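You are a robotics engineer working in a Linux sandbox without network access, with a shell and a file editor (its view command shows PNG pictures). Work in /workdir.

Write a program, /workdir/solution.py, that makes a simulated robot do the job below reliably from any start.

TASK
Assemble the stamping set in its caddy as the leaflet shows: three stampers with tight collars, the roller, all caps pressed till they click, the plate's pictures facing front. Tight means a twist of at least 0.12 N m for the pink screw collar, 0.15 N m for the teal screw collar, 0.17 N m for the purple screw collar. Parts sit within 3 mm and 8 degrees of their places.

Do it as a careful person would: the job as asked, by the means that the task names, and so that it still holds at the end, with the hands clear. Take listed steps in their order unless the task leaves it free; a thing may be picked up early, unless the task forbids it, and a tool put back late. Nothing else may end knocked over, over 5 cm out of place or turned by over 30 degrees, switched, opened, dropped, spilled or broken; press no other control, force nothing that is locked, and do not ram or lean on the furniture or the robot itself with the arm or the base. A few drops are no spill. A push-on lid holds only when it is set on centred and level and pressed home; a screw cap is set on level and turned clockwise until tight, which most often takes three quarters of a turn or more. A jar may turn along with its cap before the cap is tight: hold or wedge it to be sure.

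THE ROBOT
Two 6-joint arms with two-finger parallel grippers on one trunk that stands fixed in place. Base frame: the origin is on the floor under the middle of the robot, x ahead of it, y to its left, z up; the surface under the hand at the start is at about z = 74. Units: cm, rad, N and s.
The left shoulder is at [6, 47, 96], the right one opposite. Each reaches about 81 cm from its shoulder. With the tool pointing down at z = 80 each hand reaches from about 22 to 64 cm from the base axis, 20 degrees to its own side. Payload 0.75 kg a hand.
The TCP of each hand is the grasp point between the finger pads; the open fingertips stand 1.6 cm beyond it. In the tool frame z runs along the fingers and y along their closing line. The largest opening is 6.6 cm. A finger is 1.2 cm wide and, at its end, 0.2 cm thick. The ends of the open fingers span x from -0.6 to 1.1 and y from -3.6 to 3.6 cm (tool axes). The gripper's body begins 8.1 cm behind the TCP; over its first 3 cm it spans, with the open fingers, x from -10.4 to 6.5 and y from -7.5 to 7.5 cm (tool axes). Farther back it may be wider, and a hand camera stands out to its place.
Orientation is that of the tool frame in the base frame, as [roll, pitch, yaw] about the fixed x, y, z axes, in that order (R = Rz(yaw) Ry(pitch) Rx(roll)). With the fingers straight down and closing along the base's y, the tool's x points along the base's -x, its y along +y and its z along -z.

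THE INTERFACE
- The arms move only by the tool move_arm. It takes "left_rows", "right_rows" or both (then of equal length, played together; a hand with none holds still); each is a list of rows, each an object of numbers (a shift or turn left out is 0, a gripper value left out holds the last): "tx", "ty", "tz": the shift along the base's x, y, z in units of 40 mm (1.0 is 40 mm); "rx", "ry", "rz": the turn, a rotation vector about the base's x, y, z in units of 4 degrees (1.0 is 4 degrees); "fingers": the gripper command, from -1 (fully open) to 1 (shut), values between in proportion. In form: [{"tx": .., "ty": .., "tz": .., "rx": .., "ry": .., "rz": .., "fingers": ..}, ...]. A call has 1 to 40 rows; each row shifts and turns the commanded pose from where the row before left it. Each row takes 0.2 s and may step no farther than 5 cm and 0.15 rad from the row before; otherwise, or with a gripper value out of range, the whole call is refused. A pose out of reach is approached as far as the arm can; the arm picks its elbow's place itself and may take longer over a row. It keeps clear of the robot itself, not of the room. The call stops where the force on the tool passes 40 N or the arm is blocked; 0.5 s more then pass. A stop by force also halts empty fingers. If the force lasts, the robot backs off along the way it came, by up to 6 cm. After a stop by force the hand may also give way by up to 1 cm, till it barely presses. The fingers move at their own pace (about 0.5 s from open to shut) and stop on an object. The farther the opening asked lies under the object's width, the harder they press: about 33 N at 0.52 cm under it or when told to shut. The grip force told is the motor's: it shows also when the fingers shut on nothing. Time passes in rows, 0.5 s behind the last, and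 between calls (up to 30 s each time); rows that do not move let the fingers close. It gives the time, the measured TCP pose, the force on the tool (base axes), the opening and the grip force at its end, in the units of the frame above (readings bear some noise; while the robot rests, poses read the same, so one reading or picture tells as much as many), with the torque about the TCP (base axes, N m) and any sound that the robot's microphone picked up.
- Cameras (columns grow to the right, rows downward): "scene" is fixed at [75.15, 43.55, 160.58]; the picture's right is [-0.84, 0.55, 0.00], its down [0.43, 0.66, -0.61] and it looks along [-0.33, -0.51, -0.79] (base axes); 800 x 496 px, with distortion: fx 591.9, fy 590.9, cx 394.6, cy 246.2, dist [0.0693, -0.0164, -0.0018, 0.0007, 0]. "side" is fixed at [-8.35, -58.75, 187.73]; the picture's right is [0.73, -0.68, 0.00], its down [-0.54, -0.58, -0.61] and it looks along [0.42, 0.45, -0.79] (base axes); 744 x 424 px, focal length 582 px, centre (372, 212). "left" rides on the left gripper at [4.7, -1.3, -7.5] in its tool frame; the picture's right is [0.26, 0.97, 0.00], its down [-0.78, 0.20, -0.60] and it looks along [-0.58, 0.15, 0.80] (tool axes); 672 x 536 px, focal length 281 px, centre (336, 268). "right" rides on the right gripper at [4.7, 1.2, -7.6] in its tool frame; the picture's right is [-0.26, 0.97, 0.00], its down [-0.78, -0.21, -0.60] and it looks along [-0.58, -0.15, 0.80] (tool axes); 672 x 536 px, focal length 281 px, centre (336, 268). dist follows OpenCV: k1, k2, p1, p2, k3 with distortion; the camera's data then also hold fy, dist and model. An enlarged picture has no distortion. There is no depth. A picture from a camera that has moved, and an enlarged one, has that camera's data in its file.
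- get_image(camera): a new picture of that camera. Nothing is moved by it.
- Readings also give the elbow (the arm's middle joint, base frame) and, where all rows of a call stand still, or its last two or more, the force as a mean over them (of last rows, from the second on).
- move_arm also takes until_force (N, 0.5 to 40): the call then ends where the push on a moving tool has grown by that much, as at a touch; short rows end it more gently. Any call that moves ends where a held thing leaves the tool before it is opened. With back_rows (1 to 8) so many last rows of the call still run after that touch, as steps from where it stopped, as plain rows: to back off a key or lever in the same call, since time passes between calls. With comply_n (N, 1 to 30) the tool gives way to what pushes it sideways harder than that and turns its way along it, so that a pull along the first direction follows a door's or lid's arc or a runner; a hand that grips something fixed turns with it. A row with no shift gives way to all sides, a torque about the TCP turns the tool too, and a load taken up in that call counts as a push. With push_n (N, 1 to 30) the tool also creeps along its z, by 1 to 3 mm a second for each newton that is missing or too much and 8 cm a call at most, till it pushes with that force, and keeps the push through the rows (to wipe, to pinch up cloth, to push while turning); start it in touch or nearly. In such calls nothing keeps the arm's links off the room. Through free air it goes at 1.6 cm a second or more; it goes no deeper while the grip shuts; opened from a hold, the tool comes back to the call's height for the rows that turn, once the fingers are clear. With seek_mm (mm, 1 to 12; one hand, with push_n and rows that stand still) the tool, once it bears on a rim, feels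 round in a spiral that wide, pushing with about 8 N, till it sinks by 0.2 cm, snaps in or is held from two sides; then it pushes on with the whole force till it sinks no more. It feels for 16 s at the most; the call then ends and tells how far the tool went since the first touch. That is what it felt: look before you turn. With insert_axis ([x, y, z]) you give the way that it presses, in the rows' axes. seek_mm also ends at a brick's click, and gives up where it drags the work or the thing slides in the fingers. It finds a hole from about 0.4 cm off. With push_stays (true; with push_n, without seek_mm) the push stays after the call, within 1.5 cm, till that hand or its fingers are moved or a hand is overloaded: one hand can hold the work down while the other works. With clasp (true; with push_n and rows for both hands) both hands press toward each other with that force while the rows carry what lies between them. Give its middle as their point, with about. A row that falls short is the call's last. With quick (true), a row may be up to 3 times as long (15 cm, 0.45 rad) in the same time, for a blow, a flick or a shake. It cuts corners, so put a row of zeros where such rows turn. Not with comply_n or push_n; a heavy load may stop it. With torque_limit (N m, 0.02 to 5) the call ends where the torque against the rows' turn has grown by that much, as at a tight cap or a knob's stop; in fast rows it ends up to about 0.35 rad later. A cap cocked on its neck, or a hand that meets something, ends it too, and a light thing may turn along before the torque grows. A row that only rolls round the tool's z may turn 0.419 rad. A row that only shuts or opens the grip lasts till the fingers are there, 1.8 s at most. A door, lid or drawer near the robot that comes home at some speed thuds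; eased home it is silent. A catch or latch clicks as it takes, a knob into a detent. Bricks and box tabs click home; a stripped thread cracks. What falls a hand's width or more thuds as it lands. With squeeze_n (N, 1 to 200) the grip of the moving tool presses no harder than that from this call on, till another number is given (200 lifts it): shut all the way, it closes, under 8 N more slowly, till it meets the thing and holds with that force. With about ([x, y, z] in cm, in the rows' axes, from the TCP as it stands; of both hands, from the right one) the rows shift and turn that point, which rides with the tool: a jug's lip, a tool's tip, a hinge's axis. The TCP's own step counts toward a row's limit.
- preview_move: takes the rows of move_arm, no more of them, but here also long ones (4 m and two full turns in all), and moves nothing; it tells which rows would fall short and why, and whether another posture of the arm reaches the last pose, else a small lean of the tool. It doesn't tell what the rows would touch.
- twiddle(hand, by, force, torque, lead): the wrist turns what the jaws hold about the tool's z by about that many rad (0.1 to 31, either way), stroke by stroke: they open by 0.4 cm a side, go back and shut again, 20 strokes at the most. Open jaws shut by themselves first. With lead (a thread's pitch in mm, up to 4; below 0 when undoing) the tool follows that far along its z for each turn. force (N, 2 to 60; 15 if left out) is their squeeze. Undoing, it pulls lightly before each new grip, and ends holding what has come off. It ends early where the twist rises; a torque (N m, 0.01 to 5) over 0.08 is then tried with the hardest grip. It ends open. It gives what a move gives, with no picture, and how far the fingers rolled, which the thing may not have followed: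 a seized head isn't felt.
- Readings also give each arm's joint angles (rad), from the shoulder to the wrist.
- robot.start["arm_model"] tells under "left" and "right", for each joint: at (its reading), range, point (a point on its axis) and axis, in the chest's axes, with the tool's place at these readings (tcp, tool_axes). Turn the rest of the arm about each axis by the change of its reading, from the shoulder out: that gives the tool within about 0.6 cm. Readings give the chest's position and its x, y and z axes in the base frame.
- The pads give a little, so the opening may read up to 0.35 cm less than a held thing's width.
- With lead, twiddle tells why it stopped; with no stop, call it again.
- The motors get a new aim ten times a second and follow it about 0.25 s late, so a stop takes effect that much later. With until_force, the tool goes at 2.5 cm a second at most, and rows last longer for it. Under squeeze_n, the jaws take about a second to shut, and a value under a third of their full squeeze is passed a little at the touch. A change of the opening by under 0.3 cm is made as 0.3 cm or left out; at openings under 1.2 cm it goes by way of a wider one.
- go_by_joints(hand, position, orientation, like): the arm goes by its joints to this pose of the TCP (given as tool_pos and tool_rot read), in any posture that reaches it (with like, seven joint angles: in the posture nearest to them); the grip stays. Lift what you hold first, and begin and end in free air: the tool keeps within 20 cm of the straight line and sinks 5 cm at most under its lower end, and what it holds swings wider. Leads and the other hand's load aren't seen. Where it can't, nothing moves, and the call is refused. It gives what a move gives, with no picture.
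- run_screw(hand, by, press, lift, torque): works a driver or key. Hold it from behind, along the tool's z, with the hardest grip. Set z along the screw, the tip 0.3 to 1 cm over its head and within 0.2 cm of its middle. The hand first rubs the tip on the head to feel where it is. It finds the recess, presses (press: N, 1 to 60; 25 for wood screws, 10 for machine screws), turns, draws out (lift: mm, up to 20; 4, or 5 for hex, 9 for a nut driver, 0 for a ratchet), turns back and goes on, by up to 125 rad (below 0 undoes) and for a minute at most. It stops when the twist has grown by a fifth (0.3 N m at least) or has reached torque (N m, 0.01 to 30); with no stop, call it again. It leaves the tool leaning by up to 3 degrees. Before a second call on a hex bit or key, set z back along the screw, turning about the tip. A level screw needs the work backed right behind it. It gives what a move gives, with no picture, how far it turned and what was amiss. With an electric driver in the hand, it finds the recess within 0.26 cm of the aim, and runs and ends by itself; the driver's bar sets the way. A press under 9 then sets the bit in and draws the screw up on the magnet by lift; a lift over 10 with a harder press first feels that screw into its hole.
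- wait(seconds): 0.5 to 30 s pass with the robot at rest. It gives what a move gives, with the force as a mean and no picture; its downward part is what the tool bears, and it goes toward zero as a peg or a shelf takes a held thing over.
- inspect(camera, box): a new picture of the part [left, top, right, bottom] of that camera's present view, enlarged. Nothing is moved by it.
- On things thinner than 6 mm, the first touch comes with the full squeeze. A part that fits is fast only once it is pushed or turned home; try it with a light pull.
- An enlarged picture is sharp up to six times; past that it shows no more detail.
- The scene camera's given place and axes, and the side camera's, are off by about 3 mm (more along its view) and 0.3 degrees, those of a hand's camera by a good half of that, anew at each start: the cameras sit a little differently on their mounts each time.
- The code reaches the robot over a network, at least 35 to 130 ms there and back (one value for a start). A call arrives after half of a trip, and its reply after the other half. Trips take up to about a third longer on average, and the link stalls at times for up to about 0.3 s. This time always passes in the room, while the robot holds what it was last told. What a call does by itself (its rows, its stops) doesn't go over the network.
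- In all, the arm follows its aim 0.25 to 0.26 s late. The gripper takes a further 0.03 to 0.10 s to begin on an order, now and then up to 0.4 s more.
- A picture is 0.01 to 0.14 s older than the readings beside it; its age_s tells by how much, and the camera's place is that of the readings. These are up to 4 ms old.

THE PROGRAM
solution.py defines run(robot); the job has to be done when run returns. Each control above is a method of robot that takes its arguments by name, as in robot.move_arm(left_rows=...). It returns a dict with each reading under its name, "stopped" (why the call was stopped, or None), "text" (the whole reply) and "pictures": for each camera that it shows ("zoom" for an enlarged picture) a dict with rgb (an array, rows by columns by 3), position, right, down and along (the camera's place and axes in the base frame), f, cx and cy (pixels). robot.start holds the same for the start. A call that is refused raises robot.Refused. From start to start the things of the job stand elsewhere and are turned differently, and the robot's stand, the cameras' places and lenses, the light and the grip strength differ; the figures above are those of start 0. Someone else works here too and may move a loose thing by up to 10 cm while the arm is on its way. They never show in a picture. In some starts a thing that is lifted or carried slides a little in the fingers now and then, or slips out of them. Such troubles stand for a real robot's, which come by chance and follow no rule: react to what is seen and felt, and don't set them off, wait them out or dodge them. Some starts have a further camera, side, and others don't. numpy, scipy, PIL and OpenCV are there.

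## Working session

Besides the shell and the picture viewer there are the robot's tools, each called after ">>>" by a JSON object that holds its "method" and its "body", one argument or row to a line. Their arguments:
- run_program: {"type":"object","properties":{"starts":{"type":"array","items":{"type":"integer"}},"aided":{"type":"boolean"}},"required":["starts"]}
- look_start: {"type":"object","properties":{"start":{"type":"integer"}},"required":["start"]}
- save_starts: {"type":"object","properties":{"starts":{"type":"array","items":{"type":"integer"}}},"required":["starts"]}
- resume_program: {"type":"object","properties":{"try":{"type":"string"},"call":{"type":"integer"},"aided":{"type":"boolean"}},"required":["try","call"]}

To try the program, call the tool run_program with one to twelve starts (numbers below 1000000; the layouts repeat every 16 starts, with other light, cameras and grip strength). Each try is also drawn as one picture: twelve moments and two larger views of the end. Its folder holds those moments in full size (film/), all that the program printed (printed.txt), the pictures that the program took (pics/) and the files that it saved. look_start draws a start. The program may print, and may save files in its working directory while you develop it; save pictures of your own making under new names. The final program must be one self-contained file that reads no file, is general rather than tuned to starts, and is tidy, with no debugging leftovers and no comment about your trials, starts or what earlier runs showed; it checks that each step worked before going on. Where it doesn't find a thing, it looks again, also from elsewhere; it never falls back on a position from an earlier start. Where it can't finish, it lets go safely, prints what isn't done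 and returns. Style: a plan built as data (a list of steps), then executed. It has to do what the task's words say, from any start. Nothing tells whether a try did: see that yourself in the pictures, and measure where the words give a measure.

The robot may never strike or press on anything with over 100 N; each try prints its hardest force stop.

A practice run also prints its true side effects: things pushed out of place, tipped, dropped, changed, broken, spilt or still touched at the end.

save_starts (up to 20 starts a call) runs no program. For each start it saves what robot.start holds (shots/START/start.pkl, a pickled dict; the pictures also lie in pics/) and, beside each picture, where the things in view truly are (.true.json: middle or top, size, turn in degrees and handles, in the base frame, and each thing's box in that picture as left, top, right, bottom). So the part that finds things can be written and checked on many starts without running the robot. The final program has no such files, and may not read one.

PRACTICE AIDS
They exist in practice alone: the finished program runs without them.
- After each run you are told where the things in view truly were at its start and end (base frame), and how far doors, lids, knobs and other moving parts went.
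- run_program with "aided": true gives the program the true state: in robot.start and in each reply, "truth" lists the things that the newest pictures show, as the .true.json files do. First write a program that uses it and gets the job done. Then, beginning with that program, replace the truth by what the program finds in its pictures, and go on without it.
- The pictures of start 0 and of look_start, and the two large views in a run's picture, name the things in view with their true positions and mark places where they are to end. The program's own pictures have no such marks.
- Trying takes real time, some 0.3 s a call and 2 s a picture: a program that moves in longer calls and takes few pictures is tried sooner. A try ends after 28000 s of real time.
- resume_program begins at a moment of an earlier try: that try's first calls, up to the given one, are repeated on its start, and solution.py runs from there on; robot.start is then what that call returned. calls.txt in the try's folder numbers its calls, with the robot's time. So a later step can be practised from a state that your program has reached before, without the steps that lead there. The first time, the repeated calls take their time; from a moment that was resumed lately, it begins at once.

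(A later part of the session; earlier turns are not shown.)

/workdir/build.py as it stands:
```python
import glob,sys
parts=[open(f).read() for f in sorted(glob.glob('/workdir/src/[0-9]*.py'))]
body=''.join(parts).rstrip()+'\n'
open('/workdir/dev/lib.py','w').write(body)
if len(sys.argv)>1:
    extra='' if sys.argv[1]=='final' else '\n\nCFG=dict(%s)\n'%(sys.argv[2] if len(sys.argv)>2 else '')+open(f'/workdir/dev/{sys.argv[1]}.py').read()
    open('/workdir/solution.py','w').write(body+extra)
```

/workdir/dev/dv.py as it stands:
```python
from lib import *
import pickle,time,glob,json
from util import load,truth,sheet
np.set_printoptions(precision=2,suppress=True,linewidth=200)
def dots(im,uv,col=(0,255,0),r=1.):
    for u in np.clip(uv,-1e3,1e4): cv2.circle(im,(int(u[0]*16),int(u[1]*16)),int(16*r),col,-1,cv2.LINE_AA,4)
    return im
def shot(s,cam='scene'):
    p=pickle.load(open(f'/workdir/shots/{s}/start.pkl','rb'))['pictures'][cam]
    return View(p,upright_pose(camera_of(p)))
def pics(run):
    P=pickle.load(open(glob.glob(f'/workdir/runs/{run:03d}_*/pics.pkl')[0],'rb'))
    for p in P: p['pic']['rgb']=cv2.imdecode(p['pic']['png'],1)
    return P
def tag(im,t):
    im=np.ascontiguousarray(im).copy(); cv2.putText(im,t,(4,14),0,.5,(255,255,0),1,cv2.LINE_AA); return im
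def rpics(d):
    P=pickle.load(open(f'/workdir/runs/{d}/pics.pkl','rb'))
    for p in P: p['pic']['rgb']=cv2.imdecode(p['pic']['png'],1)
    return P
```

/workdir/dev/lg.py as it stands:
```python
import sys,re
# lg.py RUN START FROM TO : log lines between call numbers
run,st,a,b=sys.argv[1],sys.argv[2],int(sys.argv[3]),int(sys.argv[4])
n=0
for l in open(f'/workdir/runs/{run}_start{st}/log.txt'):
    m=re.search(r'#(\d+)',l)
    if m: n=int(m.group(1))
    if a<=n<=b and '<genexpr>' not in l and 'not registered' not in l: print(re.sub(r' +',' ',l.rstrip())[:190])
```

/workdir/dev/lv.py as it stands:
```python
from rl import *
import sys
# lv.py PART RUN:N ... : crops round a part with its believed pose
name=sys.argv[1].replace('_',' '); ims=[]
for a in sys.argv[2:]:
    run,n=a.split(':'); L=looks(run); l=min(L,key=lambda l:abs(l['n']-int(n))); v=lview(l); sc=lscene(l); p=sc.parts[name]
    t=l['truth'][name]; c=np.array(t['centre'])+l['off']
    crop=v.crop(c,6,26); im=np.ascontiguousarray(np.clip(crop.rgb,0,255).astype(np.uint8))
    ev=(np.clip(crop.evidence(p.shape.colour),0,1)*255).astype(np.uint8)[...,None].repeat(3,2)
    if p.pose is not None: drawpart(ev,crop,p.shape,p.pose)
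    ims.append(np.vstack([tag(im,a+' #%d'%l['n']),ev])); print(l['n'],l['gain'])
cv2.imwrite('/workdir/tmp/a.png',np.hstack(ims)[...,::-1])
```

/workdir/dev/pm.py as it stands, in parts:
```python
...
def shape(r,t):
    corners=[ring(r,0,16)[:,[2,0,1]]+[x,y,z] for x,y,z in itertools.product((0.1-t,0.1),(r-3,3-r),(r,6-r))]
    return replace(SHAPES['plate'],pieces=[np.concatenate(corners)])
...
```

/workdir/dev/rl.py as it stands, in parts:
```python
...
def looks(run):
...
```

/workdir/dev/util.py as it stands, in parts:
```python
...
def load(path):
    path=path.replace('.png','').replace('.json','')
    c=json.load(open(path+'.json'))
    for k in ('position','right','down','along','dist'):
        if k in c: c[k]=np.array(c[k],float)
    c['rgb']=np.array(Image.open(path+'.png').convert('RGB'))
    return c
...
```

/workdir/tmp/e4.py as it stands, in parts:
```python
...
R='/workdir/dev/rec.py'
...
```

View /workdir/runs/051_start1006/film.png

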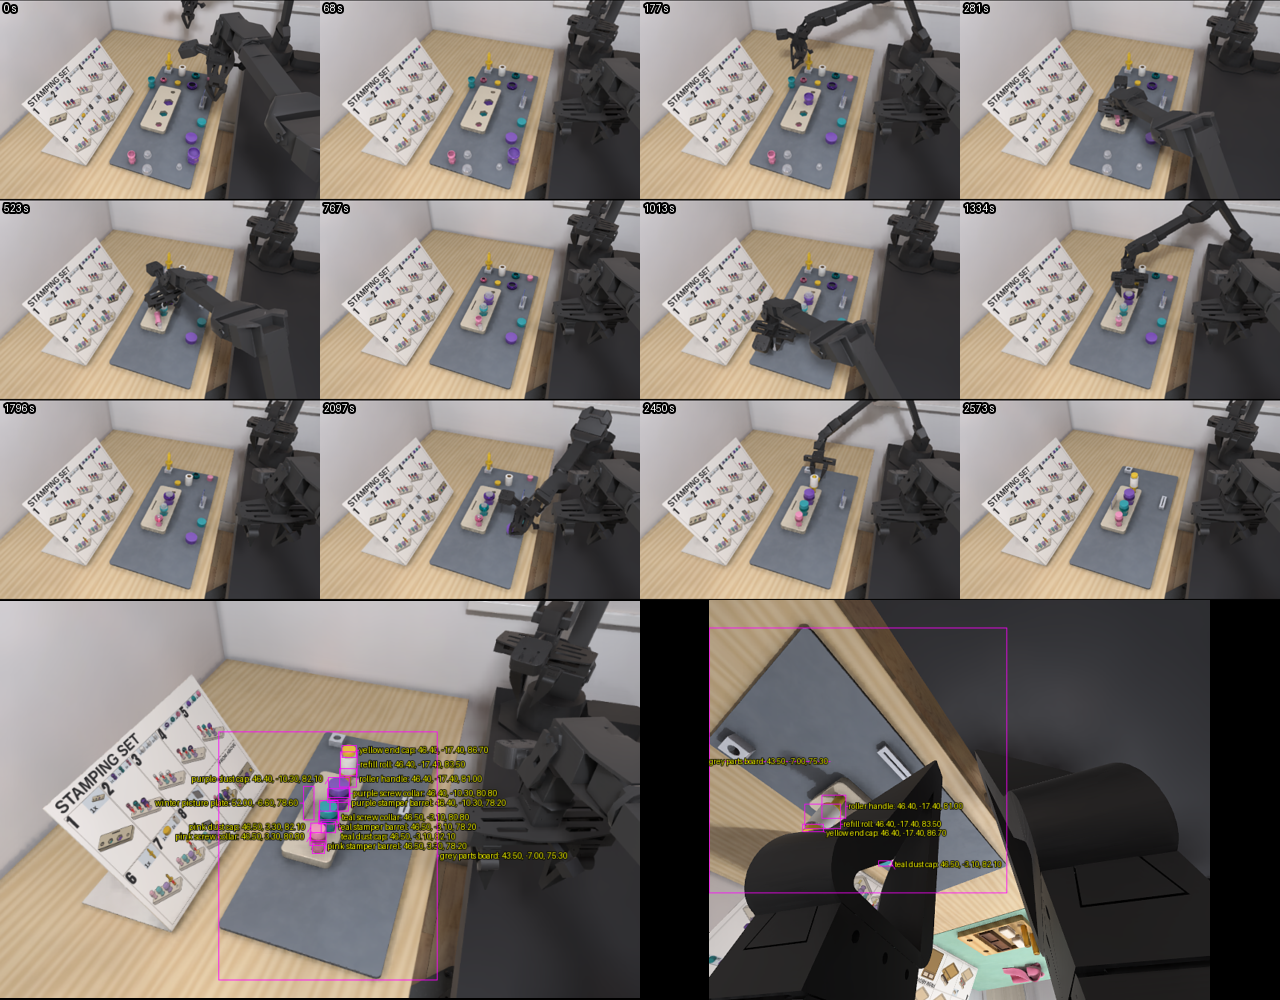

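```bash
cd /workdir/dev; sed -i 's/ims.append(np.vstack(\[tag(im,a+. #%d.%l\[.n.\]),ev\]))/ims.append(cv2.resize(np.vstack([tag(im,a[3:]),ev]),(320,640)))/' lv.py; python lv.py pink_cap 048_start158:1128 048_start158:1134 && cp ../tmp/a.png ../tmp/b.png; python lv.py purple_jelly 048_start158:187 048_start158:193 048_start158:298; python -c "
import cv2,numpy as np
cv2.imwrite('/workdir/tmp/a.png',np.hstack([cv2.imread('/workdir/tmp/b.png'),cv2.imread('/workdir/tmp/a.png')]))"; python lg.py 048 158 1090 1145 | cut -c1-170
```

```text
1128 [1.06 1.01 0.92]
1134 [1.06 1.01 0.92]
187 [1.06 1.01 0.92]
193 [1.06 1.01 0.92]
298 [1.06 1.01 0.92]
 #1093 held s0.97 sup0.96 w2.77 foot [0.96 0.04 2.01] err [0.14 0.02 0.08] tilt 0/1
 #1093 stray pink collar s0.81 sup0.82 moved [ 0.11 -0.09 0.01] err [0.13 0.08 0.01] tilt 2/0
 #1102 held s0.96 sup0.96 w2.77 foot [0.96 0.04 1.99] err [0.14 0.08 0.14] tilt 0/0
 #1102 stray pink collar s0.86 sup0.80 moved [ 0.06 -0.08 0. ] err [0.09 0.1 0. ] tilt 1/0
 #1102 insert from [ 0.05 -0.02 1.37] [-0. 0.1 -0. ] true [-0.09 -0.1 1.23]
 #1104 INS pink cap seat 0.11 F [4. 4. 7.] | -7 d-0,-6 | 21 d6,14
 #1109 measure_seated pink cap s0.97 sup0.96 moved [ 0.04 -0.17 0.05] err [0.06 0.09 0.02] tilt 2/0
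 => truth [46.6, 3.2, 82.3] tilt 0 yaw -108.0 off seat [-0.01 -0.29 0.03]
STEP 17 press pink cap #1109 t1617
 #1123 move_arm heard: snap
 #1126 pushed [46.34 2.85 83.25] left True
 #1128 measure_seated pink cap s0.22 sup0.33 moved [ 0.03 -0.1 0. ] err [ 0.05 0.08 -0. ] tilt 1/0
 #1134 inspect True [39.82 2.12 95.3 ]
 #1134 measure_seated pink cap s0.22 sup0.30 moved [-0.04 -0.07 -0. ] err [-0.04 0.12 -0.01] tilt 1/0
 TROUBLE #1134 the pink cap does not show in its place
```

View /workdir/tmp/a.png

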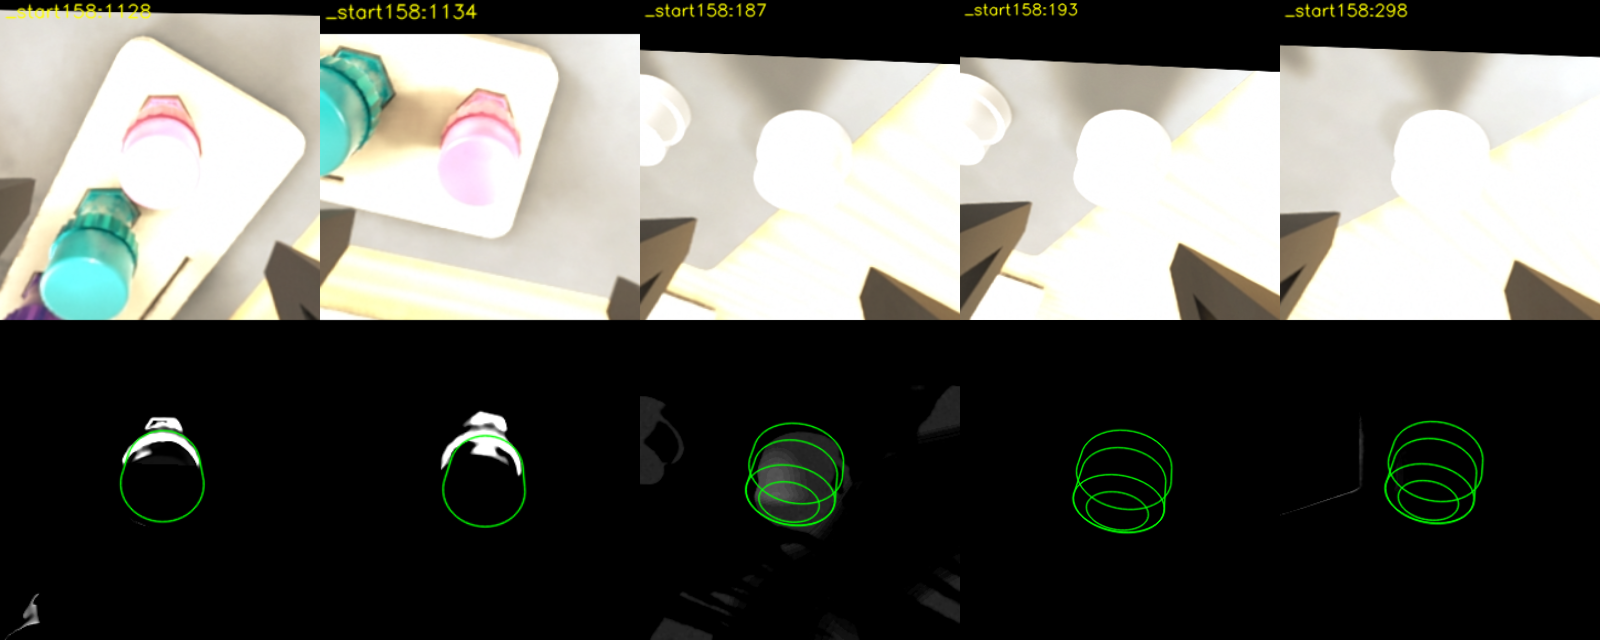

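```bash
cd /workdir; sed -n 1,215p src/30_view.py
```

```text
# ---------------------------------------------------------------- pictures

# Each colour's span of hues and the margin round it, in degrees; the saturations between which it
# begins to count; and by how much glare may have washed it out.
HUES = {'pink': (324, 361, 13, 0.14, 0.3, 1.3), 'teal': (163, 200, 13, 0.2, 0.36, 1.0),
        'purple': (252, 299, 12, 0.16, 0.3, 1.0), 'yellow': (36.5, 57, 7, 0.44, 0.58, 0.0)}
LEAFLET_ZONE, BOARD_ZONE = 1, 2


def ramp(value, low, high):
    return np.clip((value - low) / (high - low), 0, 1)


def camera_of(picture):
    return make_pose(picture['position'], np.array([picture[k] for k in ('right', 'down', 'along')]).T)


def upright_pose(pose):
    """The pose with its axes made exactly square."""
    return make_pose(pose[:3, 3], Rotation.from_matrix(pose[:3, :3]).as_matrix())


class Image:
    """Pixels and the feature maps made from them.

    Fineness is in pixels per cm; clear marks the usable pixels; zones number the backgrounds.
    """

    def __init__(self, rgb, fineness=None):
        self.rgb, self.fineness, self.maps = rgb, fineness, {}
        self.clear = np.ones(rgb.shape[:2], np.uint8)
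        self.zones = np.zeros_like(self.clear)

    def balance(self, gain):
        """Scales red, green and blue; a channel that is overexposed stays so."""
        curves = [np.interp(np.arange(256), (0, 190, 255), (0, min(190 * g, 254), 255)) for g in gain]
        self.rgb, self.maps = cv2.LUT(self.rgb, np.dstack(curves).round().astype(np.uint8)), {}

    def feature(self, name):
        if name not in self.maps:
            self.maps[name] = self.compute(name).astype(np.float32)
        return self.maps[name]

    def compute(self, name):
        if name == 'smooth':
            return cv2.GaussianBlur(self.rgb.astype(np.float32), (0, 0), 0.8)
        smooth = self.feature('smooth')
        if name == 'hsv':
            return cv2.cvtColor(smooth / 255, cv2.COLOR_RGB2HSV)
        if name == 'light':
            return np.log(smooth.mean(2) + 15)
        if name == 'warmth':
            return np.log((smooth[..., 0] + 15) / (smooth[..., 2] + 15))
        if name == 'blue':
            red, green, blue = np.moveaxis(smooth, 2, 0)
            blueness = (blue - np.maximum(green, 2 * red - green)) / (blue + 30)
            behind = [blueness[self.zones == zone] for zone in np.unique(self.zones)]
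            usual = np.clip(max(np.percentile(values, 35) for values in behind if values.size > blueness.size / 12), 0, 0.13)
            return ramp(blueness, usual + 0.03, usual + 0.2)
        hue, saturation, value = np.moveaxis(self.feature('hsv'), 2, 0)
        if name == 'saturation':
            return saturation
        if name == 'pale':
            return self.paleness() * ramp(saturation, 0.4, 0.28)
        low, high, margin, pale, full, washed = HUES[name]
        fitting = ramp(np.abs(wrap(hue - (low + high) / 2, 360)) - (high - low) / 2, margin, 0)
        saturation = saturation * (1 + washed * ramp(value, 0.88, 0.98))
        return fitting * ramp(saturation, pale, full) * ramp(saturation * value, 0.02, 0.05)

    def paleness(self):
        """How much whiter each pixel is than any background that may lie behind it."""
        result = np.ones(self.clear.shape, np.float32)
        margin = np.ones((2 * int(0.25 * self.fineness) + 3,) * 2, np.uint8)
        for zone in np.unique(self.zones):
            inside = (self.zones == zone) & (self.clear > 0)
            if inside.sum() > self.fineness ** 2:
                filled = np.where(inside[..., None], self.rgb, np.median(self.rgb[inside], 0).astype(np.uint8))
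                behind = cv2.medianBlur(filled, min(int(4.5 * self.fineness) * 2 + 1, 255))
                red, _, blue = np.moveaxis(np.log((self.feature('smooth') + 15) / (behind + 15.0)), 2, 0)
                greyer = (1.6 * (blue - red) + 0.3 * np.minimum(red, 0)) * (zone != BOARD_ZONE)
                whiter = ramp(np.maximum(blue, greyer), 0.03, 0.2)
                near = cv2.dilate((self.zones == zone).astype(np.uint8), margin) > 0
                result[near] = np.minimum(result, whiter)[near]
        return result

    def evidence(self, colour):
        """How much each pixel looks like a part of this colour, the glints on it included."""
        likeness = self.feature(colour)
        if colour in ('pale', 'blue'):
            return likeness
        if (colour, 'glints') not in self.maps:
            light, glints = self.feature('light'), np.zeros_like(likeness)
            for outline in cv2.findContours((likeness > 0.5).astype(np.uint8), cv2.RETR_EXTERNAL, cv2.CHAIN_APPROX_SIMPLE)[0]:
                if len(outline) > 8:
                    hull = cv2.fillConvexPoly(np.zeros_like(self.clear), cv2.convexHull(outline), 1) > 0
                    usual = np.median(light[hull & (likeness > 0.5)])
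                    glints[hull] = ramp(light[hull], usual + 0.2, usual + 0.5) * ramp(self.feature('warmth')[hull], 0.25, 0.12)
            self.maps[colour, 'glints'] = np.maximum(likeness, 0.8 * glints)
        return self.maps[colour, 'glints']


class View(Image):
    """A picture and the pose of its camera."""

    def __init__(self, picture, pose):
        self.pose, self.registered, rgb = pose, False, picture['rgb']
        self.focal = np.array([picture['f'], picture.get('fy', picture['f'])])
        self.centre = np.array([picture['cx'], picture['cy']]) - 0.5
        if 'dist' in picture:
            matrix = np.array([[self.focal[0], 0, self.centre[0]], [0, self.focal[1], self.centre[1]], [0, 0, 1]])
            rgb = cv2.undistort(rgb, matrix, np.asarray(picture['dist'], float))
        super().__init__(rgb)

    def crop(self, point, half, fineness):
        """The view straight toward a point, out to half cm from it, at no more than this fineness."""
        along = unit(point - self.eye)
        right = unit(np.cross(self.pose[:3, 1], along))
        axes, distance = np.c_[right, np.cross(along, right), along], norm(point - self.eye)
        native = self.scale(point)
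        fineness = min(fineness, max(native, 8.0))
        size, focal = 2 * int(half * fineness), fineness * distance
        grid = np.dstack([*(np.indices((size, size))[::-1] - (size - 1) / 2) / focal, np.ones((size, size))])
        pixels = self.project(self.eye + grid @ axes.T * distance)
        rgb = cv2.GaussianBlur(self.rgb, (0, 0), 0.4 * native / fineness) if native > 1.3 * fineness else self.rgb
        crop = View({'rgb': self.sample(rgb, pixels), 'f': focal, 'cx': size / 2, 'cy': size / 2}, make_pose(self.eye, axes))
        crop.fineness = fineness
        crop.clear = (self.sample(self.clear.astype(np.float32), pixels) > 0.99).astype(np.uint8)
        return crop

    @property
    def eye(self):
        return self.pose[:3, 3]

    def local(self, points):
        return (points - self.eye) @ self.pose[:3, :3]

    def project(self, points):
        local = self.local(points)
        return local[..., :2] / np.maximum(local[..., 2:], 0.3) * self.focal + self.centre

    def scale(self, point):
        """Pixels per cm at this point."""
        return self.focal[0] / max(self.local(point)[2], 1.0)

    def on_level(self, pixels, height):
        rays = np.concatenate([(pixels - self.centre) / self.focal, np.ones_like(pixels[..., :1])], -1)
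        rays = rays @ self.pose[:3, :3].T
        return self.eye + rays * (height - self.eye[2]) / np.minimum(rays[..., 2:], -1e-3)

    @staticmethod
    def sample(image, pixels):
        flat = np.clip(pixels, -1e4, 1e4).astype(np.float32).reshape(-1, pixels.shape[-2], 2)
        values = cv2.remap(image, flat, None, cv2.INTER_LINEAR)
        return values.reshape(pixels.shape[:-1] + image.shape[2:])

    def hide(self, points, margin, mask=None, value=0):
        """Blanks the convex body with these corners, and margin pixels round it."""
        local = self.local(points)
        ahead, behind = local[local[:, 2] >= 0.5], local[local[:, 2] < 0.5]
        if not len(ahead):
            return
        share = (ahead[:, None, 2:] - 0.5) / (ahead[:, None, 2:] - behind[None, :, 2:])
        local = np.r_[ahead, (ahead[:, None] + share * (behind[None] - ahead[:, None])).reshape(-1, 3)]
        hull = cv2.convexHull(np.round(local[:, :2] / local[:, 2:] * self.focal + self.centre).astype(np.int32))
        mask = self.clear if mask is None else mask
        cv2.fillConvexPoly(mask, hull, value)
        cv2.polylines(mask, [hull], True, value, max(1, int(2 * margin)))


@dataclass
class Edges:
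    """Points on a model's edges, the outward normals in the picture and what to look for there."""
    points: np.ndarray
    normals: np.ndarray
    style: np.ndarray
    colour: str = ''


OUTLINE, CREASE, DARKER, WARMER = range(4)


def edge_strength(view, edges, pixels):
    """How much each place along each normal (at half-pixel steps) looks like the edge sought."""
    def fall(values, gap):
        padded = np.pad(values, [(0, 0), (gap, gap)] + [(0, 0)] * (values.ndim - 2), 'edge')
        return padded[:, :-2 * gap], padded[:, 2 * gap:]

    if not edges.colour:
        darker = np.subtract(*fall(view.sample(view.feature('light'), pixels), 2))
        warmer = -np.subtract(*fall(view.sample(view.feature('warmth'), pixels), 2))
        return np.where(edges.style[:, None] == DARKER, darker, warmer)
    inner, outer = fall(view.sample(view.feature('smooth'), pixels), 2)
    contrast = norm(inner - outer, axis=-1) / (0.5 * norm(inner + outer, axis=-1) + 50)
    on_outline = edges.style[:, None] == OUTLINE
    if edges.colour == 'pale':
        bluer = (inner - outer)[..., 2] / (0.5 * (inner + outer)[..., 2] + 30)
        greyer = -np.subtract(*fall(view.sample(view.feature('saturation'), pixels), 2))
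        return np.where(on_outline, 1.5 * (np.maximum(bluer, 0) + np.maximum(greyer, 0)), contrast)
    inside, outside = fall(view.sample(view.feature(edges.colour), pixels), 5)
    return contrast * np.where(on_outline, inside * (1 - 0.85 * outside), np.maximum(inside, outside))


def find_edges(view, edges, reach, clear):
    """Distances (pixels) along the normals to the picture's edges, and which were found and in view."""
    steps = np.arange(-np.ceil(reach) - 2.5, np.ceil(reach) + 2.6, 0.5)
    middles = view.project(edges.points)
    pixels = middles[:, None] + steps[:, None] * edges.normals[:, None]
    usable = view.sample(clear, pixels) > 0
    strength = edge_strength(view, edges, pixels)
    peaks = (strength >= np.roll(strength, 1, 1)) & (strength >= np.roll(strength, -1, 1))
    peaks &= (np.abs(steps) <= reach) & np.roll(usable, 3, 1) & np.roll(usable, -3, 1)
    best = np.clip(np.argmax(strength * peaks * np.exp(-0.7 * (steps / reach) ** 2), 1), 1, len(steps) - 2)
    rows = np.arange(len(best))
    before, peak, after = (strength[rows, best + k] for k in (-1, 0, 1))
    offsets = steps[best] + 0.25 * np.clip((before - after) / np.minimum(before - 2 * peak + after, -1e-6), -1, 1)
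```

```bash
cd /workdir/dev; cat > rw.py <<'EOF'
from rl import *
import sys
ims=[]
for a in sys.argv[1:]:
    run,n=a.split(':'); L=looks(run); l=min(L,key=lambda l:abs(l['n']-int(n))); ims.append(tag(cv2.resize(load(l['file'])['rgb'],None,fx=.6,fy=.6),a))
cv2.imwrite('/workdir/tmp/a.png',np.hstack(ims)[...,::-1])
EOF
python rw.py 048_start158:1109 048_start158:1128 048_start158:1134 048_start158:193
```

```text
(no output)
```

View /workdir/tmp/a.png

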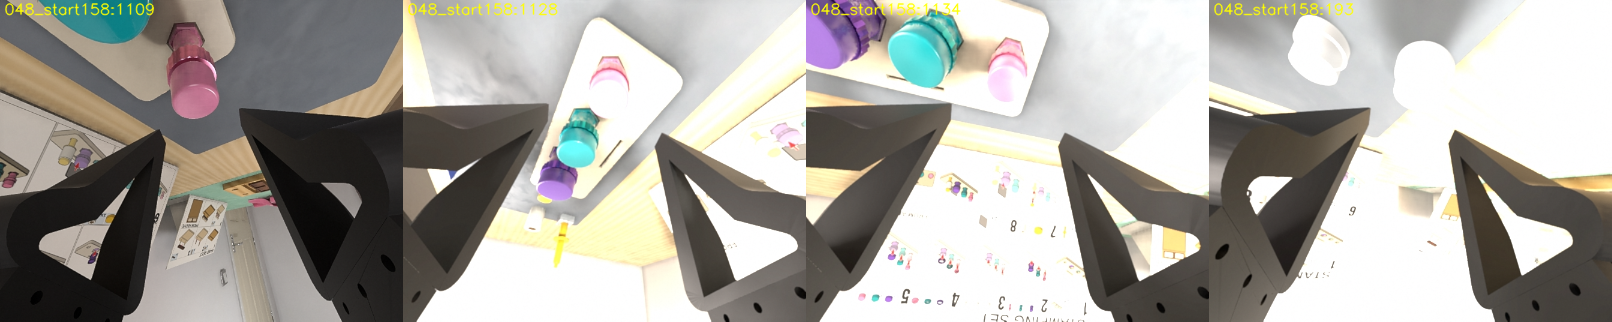

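```bash
cd /workdir/dev; cat > ox.py <<'EOF'
import glob,os,cv2,numpy as np,sys
seen=set(); R=[]
for d in sorted(glob.glob('/workdir/runs/0*_start*'))[::-1]:
    s=d.split('start')[1]
    if s in seen: continue
    row=[]
    for cam in('left','right','scene','side'):
        F=sorted(glob.glob(d+'/pics/*_%s.png'%cam),key=lambda f:int(os.path.basename(f).split('_')[0]))
        if cam in('left','right') and len(F)<6: break
        v=[]
        for f in F[1:6] if cam in('left','right') else F[:1]:
            im=cv2.imread(f); im=im[:im.shape[0]//3] if cam in('left','right') else im
            v.append((im.min(2)>=250).mean())
        row.append(np.mean(v) if v else -0.01)
    else:
        seen.add(s); R.append((max(row),os.path.basename(d),np.round(row,2)))
R.sort(key=lambda r:-r[0]); print(len(R))
for r in R[:16]: print(r[1],r[2])
EOF
python ox.py
```

```text
91
050_start158 [0.21 0.   0.   0.  ]
050_start147 [0.   0.   0.   0.08]
051_start1007 [0.   0.   0.   0.06]
041_start91 [0.03 0.   0.   0.  ]
041_start138 [0.   0.   0.02 0.  ]
051_start1001 [0.   0.   0.   0.01]
025_start39 [0.   0.   0.01 0.  ]
024_start45 [0.01 0.   0.   0.  ]
041_start132 [0.   0.   0.   0.01]
051_start1010 [0.   0.01 0.   0.  ]
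040_start86 [0.   0.01 0.   0.  ]
041_start123 [0. 0. 0. 0.]
027_start56 [0. 0. 0. 0.]
034_start66 [0. 0. 0. 0.]
051_start1006 [0. 0. 0. 0.]
027_start53 [0. 0. 0. 0.]
```

```bash
cd /workdir; sed -n 120,200p dev/rec.py; python build.py rec "troubles=12"
```

```text
        try: f(A,step)
        except SETBACKS as t:
            if not isinstance(t,Trouble): say(traceback.format_exc())
            say(' TROUBLE #%d'%D.n,t); D.troubles.append('%d#%d %s'%(i,D.n,str(t)[:70]))
            if len(D.troubles)>=D.cfg.get('troubles',99): raise Halt()
            raise
        t=D.tr.get(step.part)
        if t: say('  => truth',t['centre'],'tilt',t['tilt'],'yaw',t['yaw'],'off seat',np.array(t['centre'])+D.off-A.seat_of(step)[:3,3]-A.scene.parts[step.part].shape.middle)
    setattr(Assembler,name,g)
for _n in('put','tighten','press','push_home'): wrap_action(_n)
def run(robot):
    D.log=open('log.txt','w'); D.cfg=CFG; t0=time.time()
    D.tr={NAMES.get(t['name'],t['name']):t for t in robot.start.get('truth',[])}
    A=load_state(robot,CFG['state']) if CFG.get('state') else Assembler(robot)
    try: A.assemble()
    except Halt: pass
    except Exception: say(traceback.format_exc()); print(traceback.format_exc()[-600:])
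    for h in A.hands:
        if not h.parked: print('not parked',h.name)
    pickle.dump(D.looks,open('looks.pkl','wb'))
    print('done',len(A.done),'of',len(PLAN),'calls',D.n,'real %.0f'%(time.time()-t0),D.troubles)
if CFG.get('joints'):
    wrapm(Hand,'send',after=lambda r,h,aims,*a,**k: say('      #%d %2d rows aim'%(D.n,len(aims)),(h.aim*1e3).round()[:3],'q-aim',((h.q-h.aim)*1e3).round(),'q-int',((h.q-h.intent)*1e3).round(),'read-q',((h.reading('joint angles')[[0,1,3,4,5,6]]-h.q)*1e3).round()[1:3],'side',h.side.round()[:3],'err',(h.pose-h.pose_at(h.intent))[:3,3]))
if CFG.get('peek'):
    def peek(h,tag):
        if D.busy=='plate':
            h.link.picture(h.name); t=D.tr['plate']; say('     #%d peek'%D.n,tag,t['centre'],t['tilt'],t['yaw'],'w%.2f'%h.opening,'pad',apply(h.pose,PAD[None])[0]-D.off)
    wrapm(Assembler,'lower',after=lambda r,h,*a,**k: peek(h,'lower'))
    wrapm(Hand,'set_fingers',after=lambda r,h,*a,**k: peek(h,'fingers'))
    wrapm(Hand,'glide',after=lambda r,h,*a,**k: peek(h,'glide'))
    wrapm(Hand,'relax',after=lambda r,h,*a,**k: peek(h,'relax'))
```

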